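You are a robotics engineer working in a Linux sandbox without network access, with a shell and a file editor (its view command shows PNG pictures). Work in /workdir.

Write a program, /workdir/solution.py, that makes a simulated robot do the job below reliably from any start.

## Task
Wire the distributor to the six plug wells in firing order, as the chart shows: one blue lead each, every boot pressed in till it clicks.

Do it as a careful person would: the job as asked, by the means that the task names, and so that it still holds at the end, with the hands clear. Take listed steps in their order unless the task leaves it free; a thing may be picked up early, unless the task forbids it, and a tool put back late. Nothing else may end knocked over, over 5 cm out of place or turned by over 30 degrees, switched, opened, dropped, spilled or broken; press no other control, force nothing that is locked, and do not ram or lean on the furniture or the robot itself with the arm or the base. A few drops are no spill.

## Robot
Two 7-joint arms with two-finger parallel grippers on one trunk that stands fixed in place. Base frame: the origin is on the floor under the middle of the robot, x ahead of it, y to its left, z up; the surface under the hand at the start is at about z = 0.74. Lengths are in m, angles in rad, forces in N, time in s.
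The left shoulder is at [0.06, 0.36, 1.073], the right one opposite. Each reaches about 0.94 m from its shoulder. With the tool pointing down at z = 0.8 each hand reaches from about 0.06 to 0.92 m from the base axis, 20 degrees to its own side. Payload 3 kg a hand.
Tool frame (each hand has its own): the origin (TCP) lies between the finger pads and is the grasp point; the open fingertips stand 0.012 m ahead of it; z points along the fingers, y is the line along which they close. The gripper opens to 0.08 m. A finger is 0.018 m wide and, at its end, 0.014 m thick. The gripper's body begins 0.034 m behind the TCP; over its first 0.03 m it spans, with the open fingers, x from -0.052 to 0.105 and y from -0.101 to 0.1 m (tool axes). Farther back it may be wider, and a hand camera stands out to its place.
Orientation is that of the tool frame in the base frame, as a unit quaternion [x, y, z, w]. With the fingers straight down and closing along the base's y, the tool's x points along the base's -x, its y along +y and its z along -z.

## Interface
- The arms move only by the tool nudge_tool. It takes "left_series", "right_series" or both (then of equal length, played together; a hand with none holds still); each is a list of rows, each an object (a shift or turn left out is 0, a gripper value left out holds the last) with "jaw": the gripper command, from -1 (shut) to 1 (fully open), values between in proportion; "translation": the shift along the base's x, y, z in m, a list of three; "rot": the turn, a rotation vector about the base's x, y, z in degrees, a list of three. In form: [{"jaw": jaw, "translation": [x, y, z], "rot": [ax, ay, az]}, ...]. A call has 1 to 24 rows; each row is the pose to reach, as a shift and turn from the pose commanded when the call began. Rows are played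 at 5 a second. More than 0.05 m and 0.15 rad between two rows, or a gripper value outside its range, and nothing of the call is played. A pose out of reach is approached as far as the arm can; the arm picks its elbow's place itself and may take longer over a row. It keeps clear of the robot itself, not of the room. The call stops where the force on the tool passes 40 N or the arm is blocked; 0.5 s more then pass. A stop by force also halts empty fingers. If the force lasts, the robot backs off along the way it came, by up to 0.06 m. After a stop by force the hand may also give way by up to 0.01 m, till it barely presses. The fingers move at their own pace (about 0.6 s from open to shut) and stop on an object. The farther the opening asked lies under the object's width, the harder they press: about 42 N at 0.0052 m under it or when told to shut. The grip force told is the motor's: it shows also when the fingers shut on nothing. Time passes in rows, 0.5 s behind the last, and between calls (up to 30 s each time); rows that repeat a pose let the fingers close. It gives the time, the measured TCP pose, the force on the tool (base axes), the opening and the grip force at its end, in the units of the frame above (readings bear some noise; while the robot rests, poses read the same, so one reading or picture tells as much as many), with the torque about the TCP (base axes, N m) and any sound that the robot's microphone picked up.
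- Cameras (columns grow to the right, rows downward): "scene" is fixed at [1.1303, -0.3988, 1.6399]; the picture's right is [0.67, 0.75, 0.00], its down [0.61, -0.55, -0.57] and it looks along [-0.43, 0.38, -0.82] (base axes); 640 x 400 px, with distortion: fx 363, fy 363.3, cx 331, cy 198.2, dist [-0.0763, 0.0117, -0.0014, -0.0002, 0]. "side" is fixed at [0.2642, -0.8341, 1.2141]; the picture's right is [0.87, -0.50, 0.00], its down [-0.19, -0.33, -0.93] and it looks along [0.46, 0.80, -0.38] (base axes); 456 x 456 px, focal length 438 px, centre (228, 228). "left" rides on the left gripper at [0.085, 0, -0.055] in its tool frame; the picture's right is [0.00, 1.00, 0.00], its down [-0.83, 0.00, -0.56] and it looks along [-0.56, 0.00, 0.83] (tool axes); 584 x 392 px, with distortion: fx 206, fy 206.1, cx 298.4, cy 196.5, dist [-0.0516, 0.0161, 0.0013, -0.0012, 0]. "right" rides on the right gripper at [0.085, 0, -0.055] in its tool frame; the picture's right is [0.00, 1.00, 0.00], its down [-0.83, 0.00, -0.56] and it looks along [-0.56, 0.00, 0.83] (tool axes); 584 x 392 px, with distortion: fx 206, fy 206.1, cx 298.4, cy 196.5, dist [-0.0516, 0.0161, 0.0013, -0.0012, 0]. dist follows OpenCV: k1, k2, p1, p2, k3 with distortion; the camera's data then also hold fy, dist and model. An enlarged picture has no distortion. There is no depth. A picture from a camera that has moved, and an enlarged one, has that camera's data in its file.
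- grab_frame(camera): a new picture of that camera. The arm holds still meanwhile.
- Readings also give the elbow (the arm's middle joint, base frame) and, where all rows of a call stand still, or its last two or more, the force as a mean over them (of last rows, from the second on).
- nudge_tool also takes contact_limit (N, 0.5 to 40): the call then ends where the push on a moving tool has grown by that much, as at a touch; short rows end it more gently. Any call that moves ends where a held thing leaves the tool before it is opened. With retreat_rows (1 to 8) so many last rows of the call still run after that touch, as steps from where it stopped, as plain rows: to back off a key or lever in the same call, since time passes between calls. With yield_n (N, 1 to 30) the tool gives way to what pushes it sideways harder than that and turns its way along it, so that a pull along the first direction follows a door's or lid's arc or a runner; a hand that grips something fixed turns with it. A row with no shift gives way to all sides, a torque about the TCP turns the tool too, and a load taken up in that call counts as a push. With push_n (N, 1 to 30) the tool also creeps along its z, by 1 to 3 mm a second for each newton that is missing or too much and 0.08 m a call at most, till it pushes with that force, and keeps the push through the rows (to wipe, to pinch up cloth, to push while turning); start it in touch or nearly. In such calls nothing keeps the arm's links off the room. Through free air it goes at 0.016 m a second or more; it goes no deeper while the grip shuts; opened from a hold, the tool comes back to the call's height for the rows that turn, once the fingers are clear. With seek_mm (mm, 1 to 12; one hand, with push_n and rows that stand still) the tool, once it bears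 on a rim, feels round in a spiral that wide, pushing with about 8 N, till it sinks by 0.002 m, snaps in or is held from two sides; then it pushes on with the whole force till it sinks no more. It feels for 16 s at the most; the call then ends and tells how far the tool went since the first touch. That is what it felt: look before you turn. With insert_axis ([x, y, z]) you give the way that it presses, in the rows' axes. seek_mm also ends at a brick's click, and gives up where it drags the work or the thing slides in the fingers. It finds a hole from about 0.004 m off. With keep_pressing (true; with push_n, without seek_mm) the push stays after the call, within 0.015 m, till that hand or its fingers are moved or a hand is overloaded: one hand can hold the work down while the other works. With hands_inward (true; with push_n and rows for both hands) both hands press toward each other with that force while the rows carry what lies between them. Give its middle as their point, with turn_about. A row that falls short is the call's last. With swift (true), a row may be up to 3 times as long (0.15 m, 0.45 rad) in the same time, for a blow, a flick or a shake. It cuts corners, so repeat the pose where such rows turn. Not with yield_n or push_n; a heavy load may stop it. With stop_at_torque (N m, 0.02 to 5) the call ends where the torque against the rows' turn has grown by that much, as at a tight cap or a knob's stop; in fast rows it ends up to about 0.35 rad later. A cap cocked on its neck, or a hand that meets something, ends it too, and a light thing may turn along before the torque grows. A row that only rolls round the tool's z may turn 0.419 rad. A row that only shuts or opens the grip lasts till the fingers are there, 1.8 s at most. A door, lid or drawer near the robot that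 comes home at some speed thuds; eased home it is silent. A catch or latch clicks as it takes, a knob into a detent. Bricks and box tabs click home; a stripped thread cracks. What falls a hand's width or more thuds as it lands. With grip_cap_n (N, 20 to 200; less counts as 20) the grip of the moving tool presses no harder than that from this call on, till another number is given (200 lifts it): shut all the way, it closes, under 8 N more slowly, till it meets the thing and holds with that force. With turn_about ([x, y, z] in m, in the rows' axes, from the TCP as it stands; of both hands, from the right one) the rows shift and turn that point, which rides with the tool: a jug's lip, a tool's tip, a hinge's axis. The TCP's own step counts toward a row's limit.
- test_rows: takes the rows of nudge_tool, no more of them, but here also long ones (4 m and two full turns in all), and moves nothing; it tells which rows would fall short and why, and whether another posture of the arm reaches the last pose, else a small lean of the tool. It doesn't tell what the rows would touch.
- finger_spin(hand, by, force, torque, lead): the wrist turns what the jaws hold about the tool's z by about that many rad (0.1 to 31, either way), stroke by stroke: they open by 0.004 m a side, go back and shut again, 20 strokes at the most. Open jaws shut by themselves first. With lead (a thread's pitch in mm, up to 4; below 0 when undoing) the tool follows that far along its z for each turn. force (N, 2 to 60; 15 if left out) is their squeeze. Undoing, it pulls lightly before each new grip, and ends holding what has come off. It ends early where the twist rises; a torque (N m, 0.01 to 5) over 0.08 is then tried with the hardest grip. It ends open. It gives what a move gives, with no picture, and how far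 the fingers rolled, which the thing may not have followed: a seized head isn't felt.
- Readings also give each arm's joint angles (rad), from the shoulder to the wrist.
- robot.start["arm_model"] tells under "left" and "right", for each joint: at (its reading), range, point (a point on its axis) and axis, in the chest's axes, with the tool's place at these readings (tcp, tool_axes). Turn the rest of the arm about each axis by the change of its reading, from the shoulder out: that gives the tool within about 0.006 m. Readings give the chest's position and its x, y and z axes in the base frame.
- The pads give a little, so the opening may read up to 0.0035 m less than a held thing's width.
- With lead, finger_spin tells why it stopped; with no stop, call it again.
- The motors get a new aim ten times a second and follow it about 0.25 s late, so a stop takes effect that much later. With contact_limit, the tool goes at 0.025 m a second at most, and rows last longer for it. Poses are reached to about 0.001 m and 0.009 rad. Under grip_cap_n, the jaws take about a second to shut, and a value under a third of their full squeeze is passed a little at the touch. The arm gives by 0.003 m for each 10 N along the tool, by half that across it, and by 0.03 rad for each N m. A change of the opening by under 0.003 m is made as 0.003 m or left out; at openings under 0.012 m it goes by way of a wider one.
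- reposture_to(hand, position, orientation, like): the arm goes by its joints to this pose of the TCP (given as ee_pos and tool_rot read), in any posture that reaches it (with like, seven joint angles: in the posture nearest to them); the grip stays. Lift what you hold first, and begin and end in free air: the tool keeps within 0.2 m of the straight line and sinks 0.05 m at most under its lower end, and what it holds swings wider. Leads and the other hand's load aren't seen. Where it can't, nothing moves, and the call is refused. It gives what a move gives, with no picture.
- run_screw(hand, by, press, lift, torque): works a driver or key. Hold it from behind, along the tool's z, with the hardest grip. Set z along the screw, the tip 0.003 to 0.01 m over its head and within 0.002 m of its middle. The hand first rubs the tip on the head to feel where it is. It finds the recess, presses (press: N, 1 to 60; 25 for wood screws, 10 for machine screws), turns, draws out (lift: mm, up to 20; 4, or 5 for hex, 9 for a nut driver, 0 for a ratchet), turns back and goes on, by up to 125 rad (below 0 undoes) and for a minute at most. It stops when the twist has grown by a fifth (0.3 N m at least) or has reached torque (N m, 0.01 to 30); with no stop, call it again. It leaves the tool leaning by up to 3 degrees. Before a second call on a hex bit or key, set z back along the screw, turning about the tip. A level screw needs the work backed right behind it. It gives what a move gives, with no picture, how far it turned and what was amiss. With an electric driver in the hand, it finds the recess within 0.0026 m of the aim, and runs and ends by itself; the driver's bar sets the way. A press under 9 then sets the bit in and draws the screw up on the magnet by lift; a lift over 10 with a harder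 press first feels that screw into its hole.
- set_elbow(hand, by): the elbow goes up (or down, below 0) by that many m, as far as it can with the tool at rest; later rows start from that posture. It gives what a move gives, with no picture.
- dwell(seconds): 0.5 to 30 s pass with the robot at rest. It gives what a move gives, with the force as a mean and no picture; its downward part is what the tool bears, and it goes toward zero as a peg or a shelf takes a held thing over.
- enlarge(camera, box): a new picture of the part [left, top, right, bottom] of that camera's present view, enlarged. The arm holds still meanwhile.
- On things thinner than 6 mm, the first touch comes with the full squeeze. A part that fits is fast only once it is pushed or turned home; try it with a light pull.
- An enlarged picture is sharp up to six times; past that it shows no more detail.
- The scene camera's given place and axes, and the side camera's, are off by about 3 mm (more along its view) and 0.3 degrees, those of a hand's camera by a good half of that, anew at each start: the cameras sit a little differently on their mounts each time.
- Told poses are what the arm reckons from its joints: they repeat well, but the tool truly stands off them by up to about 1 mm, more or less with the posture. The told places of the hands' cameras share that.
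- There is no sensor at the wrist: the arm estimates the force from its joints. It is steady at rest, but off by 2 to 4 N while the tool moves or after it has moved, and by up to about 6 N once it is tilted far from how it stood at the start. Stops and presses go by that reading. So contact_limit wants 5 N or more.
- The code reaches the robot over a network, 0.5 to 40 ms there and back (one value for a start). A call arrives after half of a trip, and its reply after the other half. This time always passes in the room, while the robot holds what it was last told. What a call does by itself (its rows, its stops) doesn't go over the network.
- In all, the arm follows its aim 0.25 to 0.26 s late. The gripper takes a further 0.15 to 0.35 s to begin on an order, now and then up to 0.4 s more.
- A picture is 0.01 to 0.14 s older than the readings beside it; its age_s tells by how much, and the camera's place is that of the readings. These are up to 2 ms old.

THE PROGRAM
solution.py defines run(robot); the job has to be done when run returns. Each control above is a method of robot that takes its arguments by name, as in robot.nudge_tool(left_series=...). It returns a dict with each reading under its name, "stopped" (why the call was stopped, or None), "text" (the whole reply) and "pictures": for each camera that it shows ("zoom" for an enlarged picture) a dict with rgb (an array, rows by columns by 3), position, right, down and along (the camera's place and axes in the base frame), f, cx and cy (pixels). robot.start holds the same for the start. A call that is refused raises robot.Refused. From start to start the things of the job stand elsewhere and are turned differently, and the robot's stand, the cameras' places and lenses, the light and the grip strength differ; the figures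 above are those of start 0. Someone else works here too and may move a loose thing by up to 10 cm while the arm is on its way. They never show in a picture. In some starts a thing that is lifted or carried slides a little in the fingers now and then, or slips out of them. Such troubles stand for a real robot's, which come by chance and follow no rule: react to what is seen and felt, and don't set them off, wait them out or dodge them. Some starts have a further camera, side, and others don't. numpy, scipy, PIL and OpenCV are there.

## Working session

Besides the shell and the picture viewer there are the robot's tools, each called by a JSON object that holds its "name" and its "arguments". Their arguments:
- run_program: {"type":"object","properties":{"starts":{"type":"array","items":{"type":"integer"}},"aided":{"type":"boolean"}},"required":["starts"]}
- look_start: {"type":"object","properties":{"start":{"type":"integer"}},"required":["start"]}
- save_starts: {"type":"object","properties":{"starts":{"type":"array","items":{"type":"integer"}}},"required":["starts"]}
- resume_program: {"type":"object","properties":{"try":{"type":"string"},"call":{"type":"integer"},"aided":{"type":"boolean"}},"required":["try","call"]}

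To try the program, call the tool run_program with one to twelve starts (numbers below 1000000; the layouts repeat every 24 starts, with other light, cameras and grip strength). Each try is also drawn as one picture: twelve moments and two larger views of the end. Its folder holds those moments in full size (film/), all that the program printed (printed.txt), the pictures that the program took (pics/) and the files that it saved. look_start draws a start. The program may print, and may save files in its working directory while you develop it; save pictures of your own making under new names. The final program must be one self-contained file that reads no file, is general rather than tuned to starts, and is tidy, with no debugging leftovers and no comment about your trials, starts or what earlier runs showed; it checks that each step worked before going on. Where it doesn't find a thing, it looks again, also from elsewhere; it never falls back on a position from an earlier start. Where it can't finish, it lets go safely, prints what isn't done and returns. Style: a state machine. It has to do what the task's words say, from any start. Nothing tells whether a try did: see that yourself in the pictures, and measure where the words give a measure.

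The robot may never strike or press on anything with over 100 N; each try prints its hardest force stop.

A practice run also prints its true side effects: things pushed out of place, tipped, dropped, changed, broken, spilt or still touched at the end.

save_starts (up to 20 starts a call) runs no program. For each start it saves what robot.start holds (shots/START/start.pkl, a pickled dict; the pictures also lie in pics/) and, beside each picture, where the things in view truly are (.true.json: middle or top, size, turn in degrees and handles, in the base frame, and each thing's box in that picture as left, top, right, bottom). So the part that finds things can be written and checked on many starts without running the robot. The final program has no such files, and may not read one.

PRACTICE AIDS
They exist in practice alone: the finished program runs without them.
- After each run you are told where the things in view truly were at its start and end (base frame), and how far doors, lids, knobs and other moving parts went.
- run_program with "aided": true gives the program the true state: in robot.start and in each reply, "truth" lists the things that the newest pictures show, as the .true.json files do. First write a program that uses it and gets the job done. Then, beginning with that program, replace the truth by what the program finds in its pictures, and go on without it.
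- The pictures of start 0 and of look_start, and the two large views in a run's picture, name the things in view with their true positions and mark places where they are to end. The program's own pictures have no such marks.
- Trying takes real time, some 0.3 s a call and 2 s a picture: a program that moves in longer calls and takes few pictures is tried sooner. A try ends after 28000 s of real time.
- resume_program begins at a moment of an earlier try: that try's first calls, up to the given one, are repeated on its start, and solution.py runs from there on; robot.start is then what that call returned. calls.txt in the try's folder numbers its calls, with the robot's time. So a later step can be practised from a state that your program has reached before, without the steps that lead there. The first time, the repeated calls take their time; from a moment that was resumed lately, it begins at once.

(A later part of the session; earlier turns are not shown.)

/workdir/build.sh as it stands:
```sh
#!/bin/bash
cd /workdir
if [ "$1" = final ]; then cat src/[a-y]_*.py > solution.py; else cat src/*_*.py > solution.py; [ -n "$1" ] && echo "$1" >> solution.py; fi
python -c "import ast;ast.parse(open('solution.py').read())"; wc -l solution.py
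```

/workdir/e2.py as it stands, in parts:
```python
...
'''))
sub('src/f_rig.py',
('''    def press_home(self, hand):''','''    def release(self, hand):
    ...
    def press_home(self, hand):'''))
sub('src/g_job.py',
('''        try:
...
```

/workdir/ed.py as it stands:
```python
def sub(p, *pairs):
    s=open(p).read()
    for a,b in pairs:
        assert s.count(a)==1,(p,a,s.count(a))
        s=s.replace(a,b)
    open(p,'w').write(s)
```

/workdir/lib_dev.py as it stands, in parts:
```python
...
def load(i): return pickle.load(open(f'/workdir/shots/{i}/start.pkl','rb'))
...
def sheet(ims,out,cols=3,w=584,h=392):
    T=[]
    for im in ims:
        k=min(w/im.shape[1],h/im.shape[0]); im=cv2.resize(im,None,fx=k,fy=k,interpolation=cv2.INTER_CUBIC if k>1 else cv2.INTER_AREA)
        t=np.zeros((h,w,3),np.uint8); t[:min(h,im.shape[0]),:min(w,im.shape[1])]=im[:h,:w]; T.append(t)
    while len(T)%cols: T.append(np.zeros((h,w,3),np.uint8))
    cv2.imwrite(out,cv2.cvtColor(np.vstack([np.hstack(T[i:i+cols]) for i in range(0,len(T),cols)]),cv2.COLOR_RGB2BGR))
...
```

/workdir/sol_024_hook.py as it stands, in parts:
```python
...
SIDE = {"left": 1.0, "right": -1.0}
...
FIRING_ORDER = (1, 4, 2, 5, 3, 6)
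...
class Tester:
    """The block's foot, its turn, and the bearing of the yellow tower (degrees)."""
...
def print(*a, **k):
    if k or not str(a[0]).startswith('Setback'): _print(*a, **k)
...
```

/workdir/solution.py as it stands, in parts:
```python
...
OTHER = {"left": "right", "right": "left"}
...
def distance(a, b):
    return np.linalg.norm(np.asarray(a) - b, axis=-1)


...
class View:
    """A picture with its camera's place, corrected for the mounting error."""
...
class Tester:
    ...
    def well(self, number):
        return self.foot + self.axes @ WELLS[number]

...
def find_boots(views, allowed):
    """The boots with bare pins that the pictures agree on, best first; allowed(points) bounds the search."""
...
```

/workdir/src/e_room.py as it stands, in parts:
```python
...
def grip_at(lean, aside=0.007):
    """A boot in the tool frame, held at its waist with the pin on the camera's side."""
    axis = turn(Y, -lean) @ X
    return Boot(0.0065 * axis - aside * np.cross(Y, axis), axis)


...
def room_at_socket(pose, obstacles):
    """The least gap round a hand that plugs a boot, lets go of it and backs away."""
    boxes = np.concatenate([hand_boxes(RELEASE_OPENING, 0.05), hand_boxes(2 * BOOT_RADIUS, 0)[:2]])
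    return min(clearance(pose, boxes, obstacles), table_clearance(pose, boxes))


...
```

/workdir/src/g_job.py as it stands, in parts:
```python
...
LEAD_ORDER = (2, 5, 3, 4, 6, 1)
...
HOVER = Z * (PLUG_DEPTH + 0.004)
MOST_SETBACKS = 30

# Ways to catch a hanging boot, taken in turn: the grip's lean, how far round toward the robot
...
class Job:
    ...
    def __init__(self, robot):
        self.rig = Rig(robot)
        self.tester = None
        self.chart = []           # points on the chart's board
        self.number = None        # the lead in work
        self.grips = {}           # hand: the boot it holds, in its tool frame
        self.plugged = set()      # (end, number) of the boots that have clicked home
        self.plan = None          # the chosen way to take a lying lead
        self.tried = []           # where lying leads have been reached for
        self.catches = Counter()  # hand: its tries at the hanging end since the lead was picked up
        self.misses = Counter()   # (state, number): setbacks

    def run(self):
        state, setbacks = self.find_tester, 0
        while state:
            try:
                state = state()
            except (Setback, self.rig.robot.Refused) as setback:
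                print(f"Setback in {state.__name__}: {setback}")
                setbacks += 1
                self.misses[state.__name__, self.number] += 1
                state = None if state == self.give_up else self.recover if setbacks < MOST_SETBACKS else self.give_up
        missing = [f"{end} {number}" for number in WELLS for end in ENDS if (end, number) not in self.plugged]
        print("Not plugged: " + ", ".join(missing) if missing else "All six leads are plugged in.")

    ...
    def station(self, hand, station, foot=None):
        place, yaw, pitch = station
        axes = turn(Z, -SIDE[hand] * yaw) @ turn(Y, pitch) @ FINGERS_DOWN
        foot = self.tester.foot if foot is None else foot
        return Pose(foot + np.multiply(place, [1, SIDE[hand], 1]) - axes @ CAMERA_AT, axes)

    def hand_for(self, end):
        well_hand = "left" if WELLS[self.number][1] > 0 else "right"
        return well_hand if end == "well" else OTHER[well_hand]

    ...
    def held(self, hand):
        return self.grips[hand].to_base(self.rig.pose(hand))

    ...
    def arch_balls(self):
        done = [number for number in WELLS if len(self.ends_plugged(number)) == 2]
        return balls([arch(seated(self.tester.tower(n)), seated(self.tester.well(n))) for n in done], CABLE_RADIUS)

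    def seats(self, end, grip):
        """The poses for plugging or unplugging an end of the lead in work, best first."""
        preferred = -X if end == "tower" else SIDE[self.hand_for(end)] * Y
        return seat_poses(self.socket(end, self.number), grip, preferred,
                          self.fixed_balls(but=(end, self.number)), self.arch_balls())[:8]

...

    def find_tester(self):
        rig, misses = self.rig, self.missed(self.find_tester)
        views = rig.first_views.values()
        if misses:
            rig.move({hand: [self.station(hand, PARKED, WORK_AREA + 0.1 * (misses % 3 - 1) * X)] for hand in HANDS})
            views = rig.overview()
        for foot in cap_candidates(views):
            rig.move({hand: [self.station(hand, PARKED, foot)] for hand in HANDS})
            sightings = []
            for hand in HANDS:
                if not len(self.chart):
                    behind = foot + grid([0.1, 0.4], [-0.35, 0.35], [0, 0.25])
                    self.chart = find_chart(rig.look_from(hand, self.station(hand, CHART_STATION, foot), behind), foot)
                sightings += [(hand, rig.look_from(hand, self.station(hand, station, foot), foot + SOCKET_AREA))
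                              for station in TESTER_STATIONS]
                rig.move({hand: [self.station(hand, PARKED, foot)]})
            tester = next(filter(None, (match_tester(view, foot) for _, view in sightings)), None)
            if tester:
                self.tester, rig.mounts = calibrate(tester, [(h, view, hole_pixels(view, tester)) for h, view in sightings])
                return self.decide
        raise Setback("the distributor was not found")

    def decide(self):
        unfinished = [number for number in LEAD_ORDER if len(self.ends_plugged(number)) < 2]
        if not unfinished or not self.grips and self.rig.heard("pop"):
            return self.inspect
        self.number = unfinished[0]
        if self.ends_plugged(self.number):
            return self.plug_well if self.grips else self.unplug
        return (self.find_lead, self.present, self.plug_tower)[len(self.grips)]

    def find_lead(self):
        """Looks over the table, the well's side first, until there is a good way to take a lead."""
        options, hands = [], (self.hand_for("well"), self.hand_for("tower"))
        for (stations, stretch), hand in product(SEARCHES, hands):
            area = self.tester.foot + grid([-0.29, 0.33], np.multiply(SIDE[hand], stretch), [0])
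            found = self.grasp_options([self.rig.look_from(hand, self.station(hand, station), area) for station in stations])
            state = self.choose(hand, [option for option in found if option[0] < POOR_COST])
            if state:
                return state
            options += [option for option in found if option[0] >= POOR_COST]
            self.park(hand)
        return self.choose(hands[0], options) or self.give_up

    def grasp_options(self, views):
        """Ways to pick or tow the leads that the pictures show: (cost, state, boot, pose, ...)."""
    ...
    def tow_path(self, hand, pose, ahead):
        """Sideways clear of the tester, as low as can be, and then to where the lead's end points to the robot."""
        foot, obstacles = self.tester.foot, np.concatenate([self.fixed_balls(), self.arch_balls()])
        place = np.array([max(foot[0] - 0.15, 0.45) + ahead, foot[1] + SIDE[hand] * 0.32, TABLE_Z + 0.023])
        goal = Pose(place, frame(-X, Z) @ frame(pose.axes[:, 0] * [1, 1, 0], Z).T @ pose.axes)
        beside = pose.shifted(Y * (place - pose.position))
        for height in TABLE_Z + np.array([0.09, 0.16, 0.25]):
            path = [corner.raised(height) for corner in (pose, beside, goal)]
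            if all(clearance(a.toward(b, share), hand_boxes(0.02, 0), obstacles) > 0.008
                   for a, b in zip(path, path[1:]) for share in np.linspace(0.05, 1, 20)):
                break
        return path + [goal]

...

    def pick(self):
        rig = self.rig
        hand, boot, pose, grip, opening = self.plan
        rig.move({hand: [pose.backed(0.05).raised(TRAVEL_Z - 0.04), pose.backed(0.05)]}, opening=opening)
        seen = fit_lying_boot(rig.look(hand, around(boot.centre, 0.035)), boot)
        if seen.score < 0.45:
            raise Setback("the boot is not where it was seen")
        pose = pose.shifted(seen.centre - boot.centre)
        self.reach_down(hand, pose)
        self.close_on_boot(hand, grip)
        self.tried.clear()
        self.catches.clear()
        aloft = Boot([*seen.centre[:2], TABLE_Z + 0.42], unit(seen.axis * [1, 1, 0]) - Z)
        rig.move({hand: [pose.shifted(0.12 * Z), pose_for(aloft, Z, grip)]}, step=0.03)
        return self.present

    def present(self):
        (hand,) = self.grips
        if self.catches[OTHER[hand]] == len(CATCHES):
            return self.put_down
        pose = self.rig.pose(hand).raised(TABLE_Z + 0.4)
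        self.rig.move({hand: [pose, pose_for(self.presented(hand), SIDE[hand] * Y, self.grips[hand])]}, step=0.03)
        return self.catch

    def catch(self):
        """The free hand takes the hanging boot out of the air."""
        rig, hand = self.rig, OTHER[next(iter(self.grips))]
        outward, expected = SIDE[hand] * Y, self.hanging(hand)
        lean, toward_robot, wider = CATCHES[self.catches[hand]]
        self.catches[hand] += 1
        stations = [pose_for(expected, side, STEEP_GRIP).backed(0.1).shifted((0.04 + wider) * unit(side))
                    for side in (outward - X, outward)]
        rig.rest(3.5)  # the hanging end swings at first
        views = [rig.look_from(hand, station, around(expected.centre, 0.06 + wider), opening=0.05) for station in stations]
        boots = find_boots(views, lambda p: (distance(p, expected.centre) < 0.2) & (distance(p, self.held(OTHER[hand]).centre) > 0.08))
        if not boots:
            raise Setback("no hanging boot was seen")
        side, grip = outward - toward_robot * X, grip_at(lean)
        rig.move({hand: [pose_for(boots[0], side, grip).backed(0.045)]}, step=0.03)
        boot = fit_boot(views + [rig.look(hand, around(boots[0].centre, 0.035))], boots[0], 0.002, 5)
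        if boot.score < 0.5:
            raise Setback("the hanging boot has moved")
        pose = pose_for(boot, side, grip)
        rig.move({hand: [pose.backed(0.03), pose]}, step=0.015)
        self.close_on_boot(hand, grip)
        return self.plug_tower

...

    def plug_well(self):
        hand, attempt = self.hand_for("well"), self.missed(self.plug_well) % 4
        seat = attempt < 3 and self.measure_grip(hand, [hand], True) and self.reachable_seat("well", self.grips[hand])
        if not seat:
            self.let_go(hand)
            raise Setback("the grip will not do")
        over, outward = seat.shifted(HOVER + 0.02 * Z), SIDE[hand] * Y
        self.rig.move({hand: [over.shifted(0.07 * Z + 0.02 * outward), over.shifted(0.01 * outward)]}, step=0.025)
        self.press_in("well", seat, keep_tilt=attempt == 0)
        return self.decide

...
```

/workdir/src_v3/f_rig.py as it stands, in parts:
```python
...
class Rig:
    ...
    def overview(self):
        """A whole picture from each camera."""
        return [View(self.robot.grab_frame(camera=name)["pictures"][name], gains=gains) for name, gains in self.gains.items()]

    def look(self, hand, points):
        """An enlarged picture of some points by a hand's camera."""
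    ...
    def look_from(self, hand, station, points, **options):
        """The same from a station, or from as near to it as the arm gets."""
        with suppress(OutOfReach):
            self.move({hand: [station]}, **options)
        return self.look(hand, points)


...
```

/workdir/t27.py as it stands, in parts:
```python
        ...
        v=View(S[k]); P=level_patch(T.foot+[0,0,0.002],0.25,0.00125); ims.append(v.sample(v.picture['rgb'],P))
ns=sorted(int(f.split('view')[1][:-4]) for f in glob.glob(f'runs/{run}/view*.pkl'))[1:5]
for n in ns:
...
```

```bash
cd /workdir && cat t22.py; grep -l 'not where it was seen' runs/*/log.txt | head; cat > t30.py <<'EOF'
from dev import *
seen={}
for d in sorted(glob.glob('runs/0[12][0-9]_*'))[::-1]:
    s=int(d.split('start')[1])%24
    fs=sorted(glob.glob(d+'/view*.pkl'))
    if s not in seen and fs and fs[0].endswith('003.pkl'): seen[s]=pickle.load(open(fs[0],'rb'))['picture']['rgb'][::-1,::-1].copy()
print(sorted(seen))
ims=[]
for s in sorted(seen):
    im=seen[s]; cv2.putText(im,str(s),(5,35),0,1.2,(255,255,0),3); ims.append(im)
sheet(ims,'v/a.png',6,320,215)
EOF
python t30.py
```

```text
from dev import *
class J(Job):
    def __init__(s): s.chart=[]; s.plugged=set()
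j=J(); j.tester=T=Tester([0.6,0,0.74],0,150)
for n in LEAD_ORDER:
    j.number=n
    for end,leans in (('tower',(39,41,44,47,50,53,56)),('well',(22,26,30,36,42,48))):
        out=[]
        for lean in leans:
            g=grip_at(lean); t=time.time(); S=j.seats(end,g); pref=-X if end=='tower' else SIDE[j.hand_for(end)]*Y
            sw=[]
            for s in S[:3]:
                h=s.axes@np.cross(Y,g.axis); sw.append(round(np.degrees(np.arctan2(np.cross(pref,h)[2],pref@h))))
            out.append(f'{lean}:{sw}')
        print(n,end,*out,'%.2fs'%(time.time()-t)); j.plugged.add((end,n))
[0, 1, 2, 3, 4, 5, 6, 7, 8, 9, 10, 11, 12, 13, 14, 15, 16, 17, 18, 19, 20, 21, 22, 23]
```

View /workdir/v/a.png

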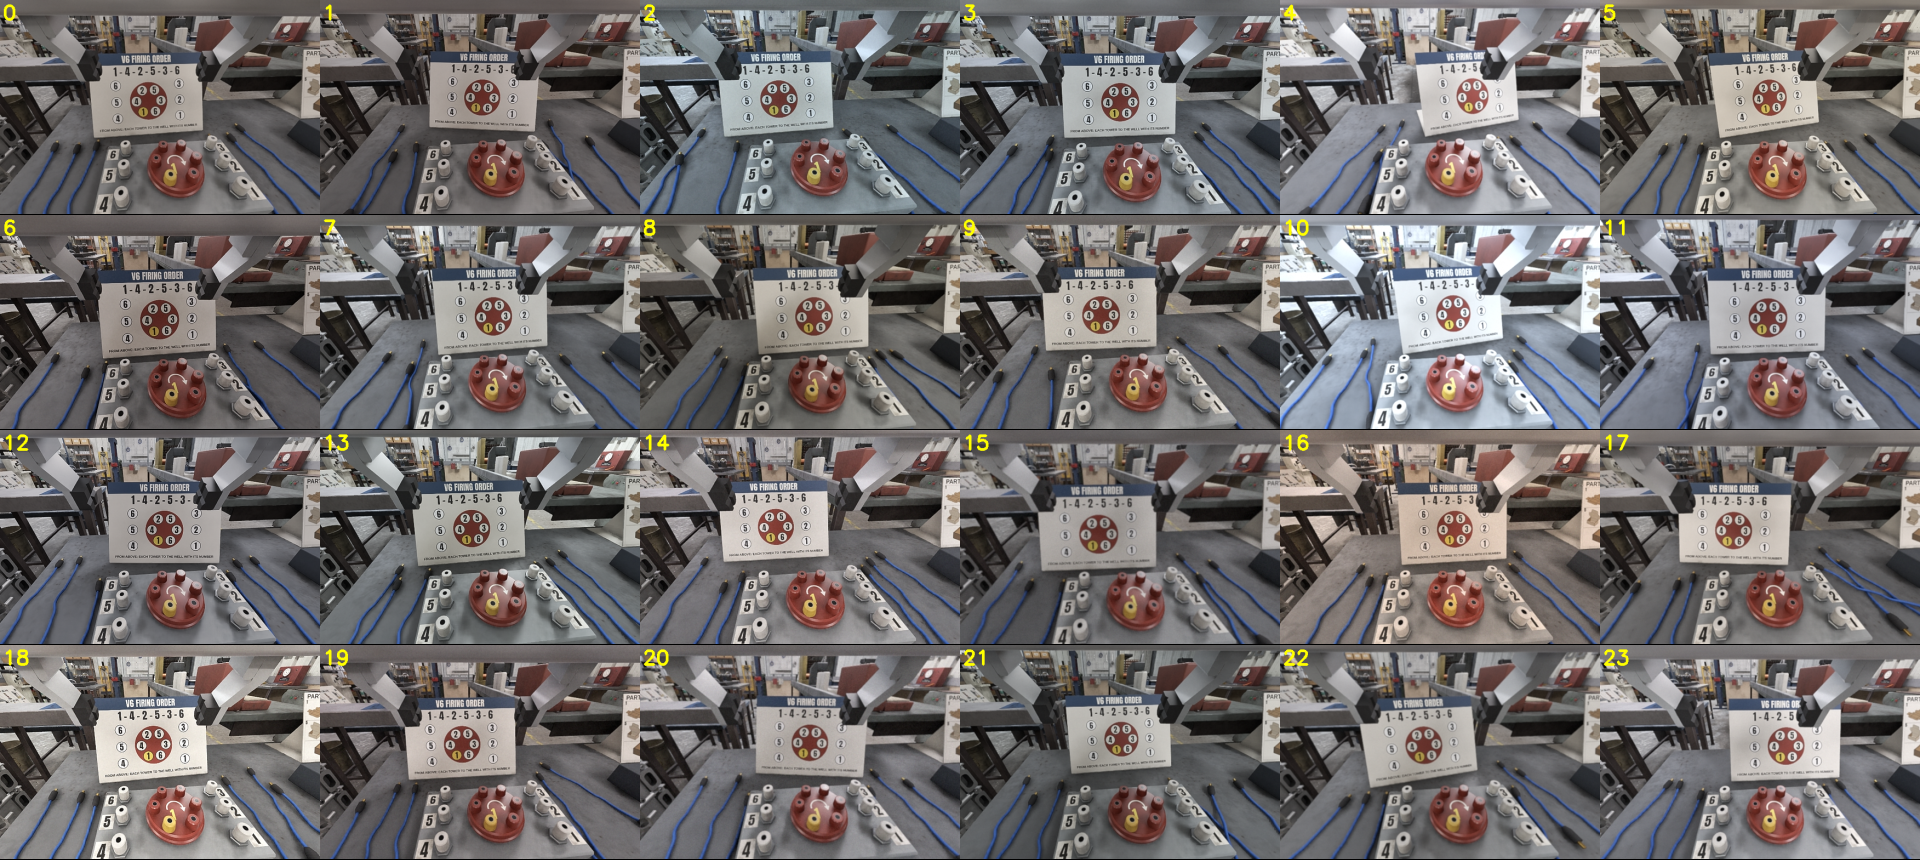

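```bash
cd /workdir && cat > t31.py <<'EOF'
from dev import *
class J(Job):
    def __init__(s): s.chart=[]; s.plugged=set()
for order in (LEAD_ORDER,FIRING_ORDER):
  j=J(); j.tester=T=Tester([0.6,0,0.74],0,150); print(order)
  for n in order:
    j.number=n
    for end,leans in (('tower',(43,47,53)),('well',(30,42,47))):
        out=[]
        for lean in leans:
            g=grip_at(lean); S=j.seats(end,g); pref=-X if end=='tower' else SIDE[j.hand_for(end)]*Y
            sw=[]
            for s in S[:2]:
                h=s.axes@np.cross(Y,g.axis); sw.append((round(np.degrees(np.arctan2(np.cross(pref,h)[2],pref@h))),round(1000*room_at_socket(s,j.arch_balls()))))
            out.append(f'{lean}:{sw}')
        print(' ',n,j.hand_for(end),end,*out); j.plugged.add((end,n))
EOF
python t31.py
```

```text
(2, 5, 3, 4, 6, 1)
  2 left tower 43:[(0, 50), (-5, 50)] 47:[(0, 50), (-5, 50)] 53:[(0, 50), (-5, 50)]
  2 right well 30:[(0, 44), (-5, 44)] 42:[(0, 50), (-5, 50)] 47:[(0, 50), (-5, 50)]
  5 right tower 43:[(-10, -4), (25, -23)] 47:[(-10, -7), (20, -21)] 53:[(-10, -8), (15, -23)]
  5 left well 30:[(0, 44), (-5, 44)] 42:[(0, 50), (-5, 50)] 47:[(0, 50), (-5, 50)]
  3 left tower 43:[(0, 18), (-5, 24)] 47:[(0, 15), (-5, 21)] 53:[(0, 11), (-5, 17)]
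  3 right well 30:[(0, 27), (-5, 22)] 42:[(0, 19), (-5, 14)] 47:[(0, 16), (-5, 11)]
  4 right tower 43:[(0, 17), (-5, 12)] 47:[(0, 15), (-5, 10)] 53:[(0, 10), (-5, 5)]
  4 left well 30:[(0, 27), (-5, 22)] 42:[(0, 19), (-5, 14)] 47:[(0, 16), (-5, 11)]
  6 right tower 43:[(0, 34), (-5, 32)] 47:[(0, 35), (-5, 31)] 53:[(0, 33), (-5, 30)]
  6 left well 30:[(0, 27), (-5, 30)] 42:[(0, 19), (-5, 24)] 47:[(0, 16), (-5, 21)]
  1 left tower 43:[(10, 10), (5, 6)] 47:[(10, 9), (5, 3)] 53:[(5, 0), (0, -5)]
  1 right well 30:[(0, 27), (-5, 30)] 42:[(0, 19), (-5, 24)] 47:[(0, 16), (-5, 21)]
(1, 4, 2, 5, 3, 6)
  1 left tower 43:[(0, 50), (-5, 50)] 47:[(0, 50), (-5, 50)] 53:[(0, 50), (-5, 50)]
  1 right well 30:[(0, 44), (-5, 44)] 42:[(0, 50), (-5, 50)] 47:[(0, 50), (-5, 50)]
  4 right tower 43:[(-70, 19), (-75, 21)] 47:[(-55, 12), (-60, 14)] 53:[(-55, 8), (-60, 11)]
  4 left well 30:[(0, 44), (-5, 44)] 42:[(0, 50), (-5, 50)] 47:[(0, 50), (-5, 50)]
  2 left tower 43:[(115, 28), (120, 34)] 47:[(115, 25), (-120, 14)] 53:[(110, 13), (105, 5)]
  2 right well 30:[(0, 27), (-5, 22)] 42:[(0, 19), (-5, 14)] 47:[(0, 16), (-5, 11)]
  5 right tower 43:[] 47:[(90, -21), (95, -22)] 53:[(90, -23), (95, -22)]
  5 left well 30:[(0, 27), (-5, 30)] 42:[(0, 18), (-5, 23)] 47:[(0, 15), (-5, 20)]
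  3 left tower 43:[(20, -22)] 47:[(20, -23)] 53:[(70, -24), (125, -22)]
  3 right well 30:[(0, 27), (-5, 22)] 42:[(0, 19), (-5, 14)] 47:[(0, 16), (-5, 11)]
  6 right tower 43:[(-5, 6), (-10, 6)] 47:[(-5, 3), (-10, 3)] 53:[(-5, -2), (0, -8)]
  6 left well 30:[(0, 27), (-5, 30)] 42:[(0, 19), (-5, 24)] 47:[(0, 16), (-5, 21)]
```

```bash
cd /workdir && python - <<'EOF'
from ed import sub
sub('src/g_job.py',
('''MOST_SETBACKS = 30
''','''NEAREST_X = 0.45  # a low, leaning hand gets no nearer to the trunk
MOST_SETBACKS, MOST_REACHES = 30, 15
'''),
('max(foot[0] - 0.15, 0.45)','max(foot[0] - 0.15, NEAREST_X)'),
('''        options, hands = [], (self.hand_for("well"), self.hand_for("tower"))
''','''        if len(self.tried) >= MOST_REACHES:
            return self.give_up
        options, hands = [], (self.hand_for("well"), self.hand_for("tower"))
'''),
('''# where lying leads have been reached for''','''# where lying leads have been reached for since the last pick'''),
('''                state = None if state == self.give_up else self.recover if setbacks < MOST_SETBACKS else self.give_up
''','''                if state == self.give_up:
                    break
                state = self.recover if setbacks < MOST_SETBACKS else self.give_up
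'''),
('''    def find_tester(self):
''','''    def find_tester(self):
        """Finds the cap, the chart and the twelve sockets, and fits the hand cameras to them."""
'''),
('''    def decide(self):
''','''    def decide(self):
        """Chooses the next step from what is plugged and what is held."""
'''),
('''    def pick(self):
''','''    def pick(self):
        """Takes a close look at the chosen boot, grips it and lifts the lead."""
'''),
('''    def present(self):
''','''    def present(self):
        """Holds the lead out for the free hand."""
'''),
('''    def plug_well(self):
''','''    def plug_well(self):
        """The hand that still holds the lead plugs its end into the well."""
'''),
)
EOF
./build.sh final; python -m pyflakes solution.py 2>/dev/null; python - <<'EOF'
import ast,re
s=open('/workdir/solution.py').read(); t=ast.parse(s)
names=set()
for n in ast.walk(t):
    if isinstance(n,(ast.FunctionDef,ast.ClassDef)): names.add(n.name)
for n in t.body:
    if isinstance(n,ast.Assign):
        for x in ast.walk(n.targets[0]):
            if isinstance(x,ast.Name): names.add(x.id)
    if isinstance(n,(ast.Import,ast.ImportFrom)):
        for a in n.names: names.add(a.asname or a.name)
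print('unused:',[n for n in names if len(re.findall(r'\b'+n+r'\b',s))<2])
print('max line',max(map(len,s.split('\n'))), [i+1 for i,l in enumerate(s.split('\n')) if len(l)>124])
print([l.strip() for l in s.split('\n') if re.search(r'open\(|print\(|truth|pickle|debug|TODO',l)])
EOF
grep -n '#' solution.py | grep -v -- '----' | cut -c1-170; grep -n -B3 -- '# ------' solution.py | head -40
```

```text
1262 solution.py
unused: []
max line 135 [738, 1020, 1125]
['print(f"Setback in {state.__name__}: {setback}")', 'print("Not plugged: " + ", ".join(missing) if missing else "All six leads are plugged in.")']
22:WORK_AREA = np.array([0.6, 0.0, TABLE_Z])  # the middle of what the arms reach on the table
24:# The chart: towers clockwise from the yellow one, wells 1-3 right and 4-6 left.
27:# The tester, from the middle of its foot.
30:BOLT_TAB = np.array([0.02, 0.04, 0.006])  # one at the middle of each long side
36:# The chart's board, which leans back, and the red disc on it.
40:# A boot, along its axis from its middle toward the pin.
343:# Outline points by colour: station, offset across, bulge along the axis of a rim seen with the
344:# pin toward / away from the camera, outward normal (across, along), weight.
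603:        if point[2] < TABLE_Z + BOOT_RADIUS - 0.002:  # the thin cable wants the fingertips right at the table
765:# Far towers first: the hand comes to the cap from the robot's side.
771:NEAREST_X = 0.45  # a low, leaning hand gets no nearer to the trunk
774:# Ways to catch a hanging boot, taken in turn: the grip's lean, how far round toward the robot
775:# the hand comes from, and how much wider it looks for the boot.
778:# Camera stations: place from the tester's foot (y toward the hand's own side), yaw and pitch.
785:# Searches for a lead: the stations, and the stretch of table that they look at (from, to in y).
790:# Costs of taking a lead: towing it first is dearer than any fair pick; poor ways wait until all has been searched.
804:        self.chart = []           # points on the chart's board
805:        self.number = None        # the lead in work
806:        self.grips = {}           # hand: the boot it holds, in its tool frame
807:        self.plugged = set()      # (end, number) of the boots that have clicked home
808:        self.plan = None          # the chosen way to take a lying lead
809:        self.tried = []           # where lying leads have been reached for since the last pick
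810:        self.catches = Counter()  # hand: its tries at the hanging end since the lead was picked up
811:        self.misses = Counter()   # (state, number): setbacks
948:        # One camera judges the boot's tilt poorly, so the known tilt stands unless it has clearly changed.
1123:        rig.rest(3.5)  # the hanging end swings at first
1149:        # Held corner to corner, each boot shows its side to the other hand's camera.
1212:        with suppress(Setback):  # a touch means that the lead is down
103-                    Rotation.from_rotvec(share * self.turn_to(other)).as_matrix() @ self.axes)
104-
105-
106:# ---------------------------------------------------------------- pictures
--
167-    return centre + grid(ticks, ticks, [0.0])[:, :, 0]
168-
169-
170:# ---------------------------------------------------------------- the tester
--
313-    return place + on_board(board) @ axes.T if score > 0.9 else []
314-
315-
316:# ---------------------------------------------------------------- boots
--
491-    return paths[0], np.sum(blueness(paths[:1])[:, 0] > 0.4, 0) > 1
492-
493-
494:# ---------------------------------------------------------------- room for the hand
--
626-            brushing = max(0.01 - room_at_socket(pose, arches), 0)
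627-            options.append((abs(swing) / 40 + 200 * max(0.005 - room, 0) + 50 * brushing, pose))
628-    return [pose for _, pose in sorted(options, key=lambda option: option[0])]
629:# ---------------------------------------------------------------- the robot
--
760-    return centre + half * np.array(list(product((-1, 1), repeat=3)))
761-
762-
763:# ---------------------------------------------------------------- the job
```

```bash
cd /workdir && printf '\n\n' >> src/e_room.py && python - <<'EOF'
from ed import sub
sub('src/g_job.py',
('''            found = self.grasp_options([self.rig.look_from(hand, self.station(hand, station), area) for station in stations])
''','''            views = [self.rig.look_from(hand, self.station(hand, station), area) for station in stations]
            found = self.grasp_options(views)
'''),
('''        boots = find_boots(views, lambda p: (distance(p, expected.centre) < 0.2) & (distance(p, self.held(OTHER[hand]).centre) > 0.08))
''','''        held = self.held(OTHER[hand])
        boots = find_boots(views, lambda p: (distance(p, expected.centre) < 0.2) & (distance(p, held.centre) > 0.08))
'''))
sub('src/f_rig.py',
('''        return [View(self.robot.grab_frame(camera=name)["pictures"][name], gains=gains) for name, gains in self.gains.items()]
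''','''        return [View(self.robot.grab_frame(camera=name)["pictures"][name], gains=gains)
                for name, gains in self.gains.items()]
'''))
EOF
./build.sh final; cp solution.py sol_final1.py; tail -5 solution.py
```

```text
1267 solution.py
        return None


def run(robot):
    Job(robot).run()
```

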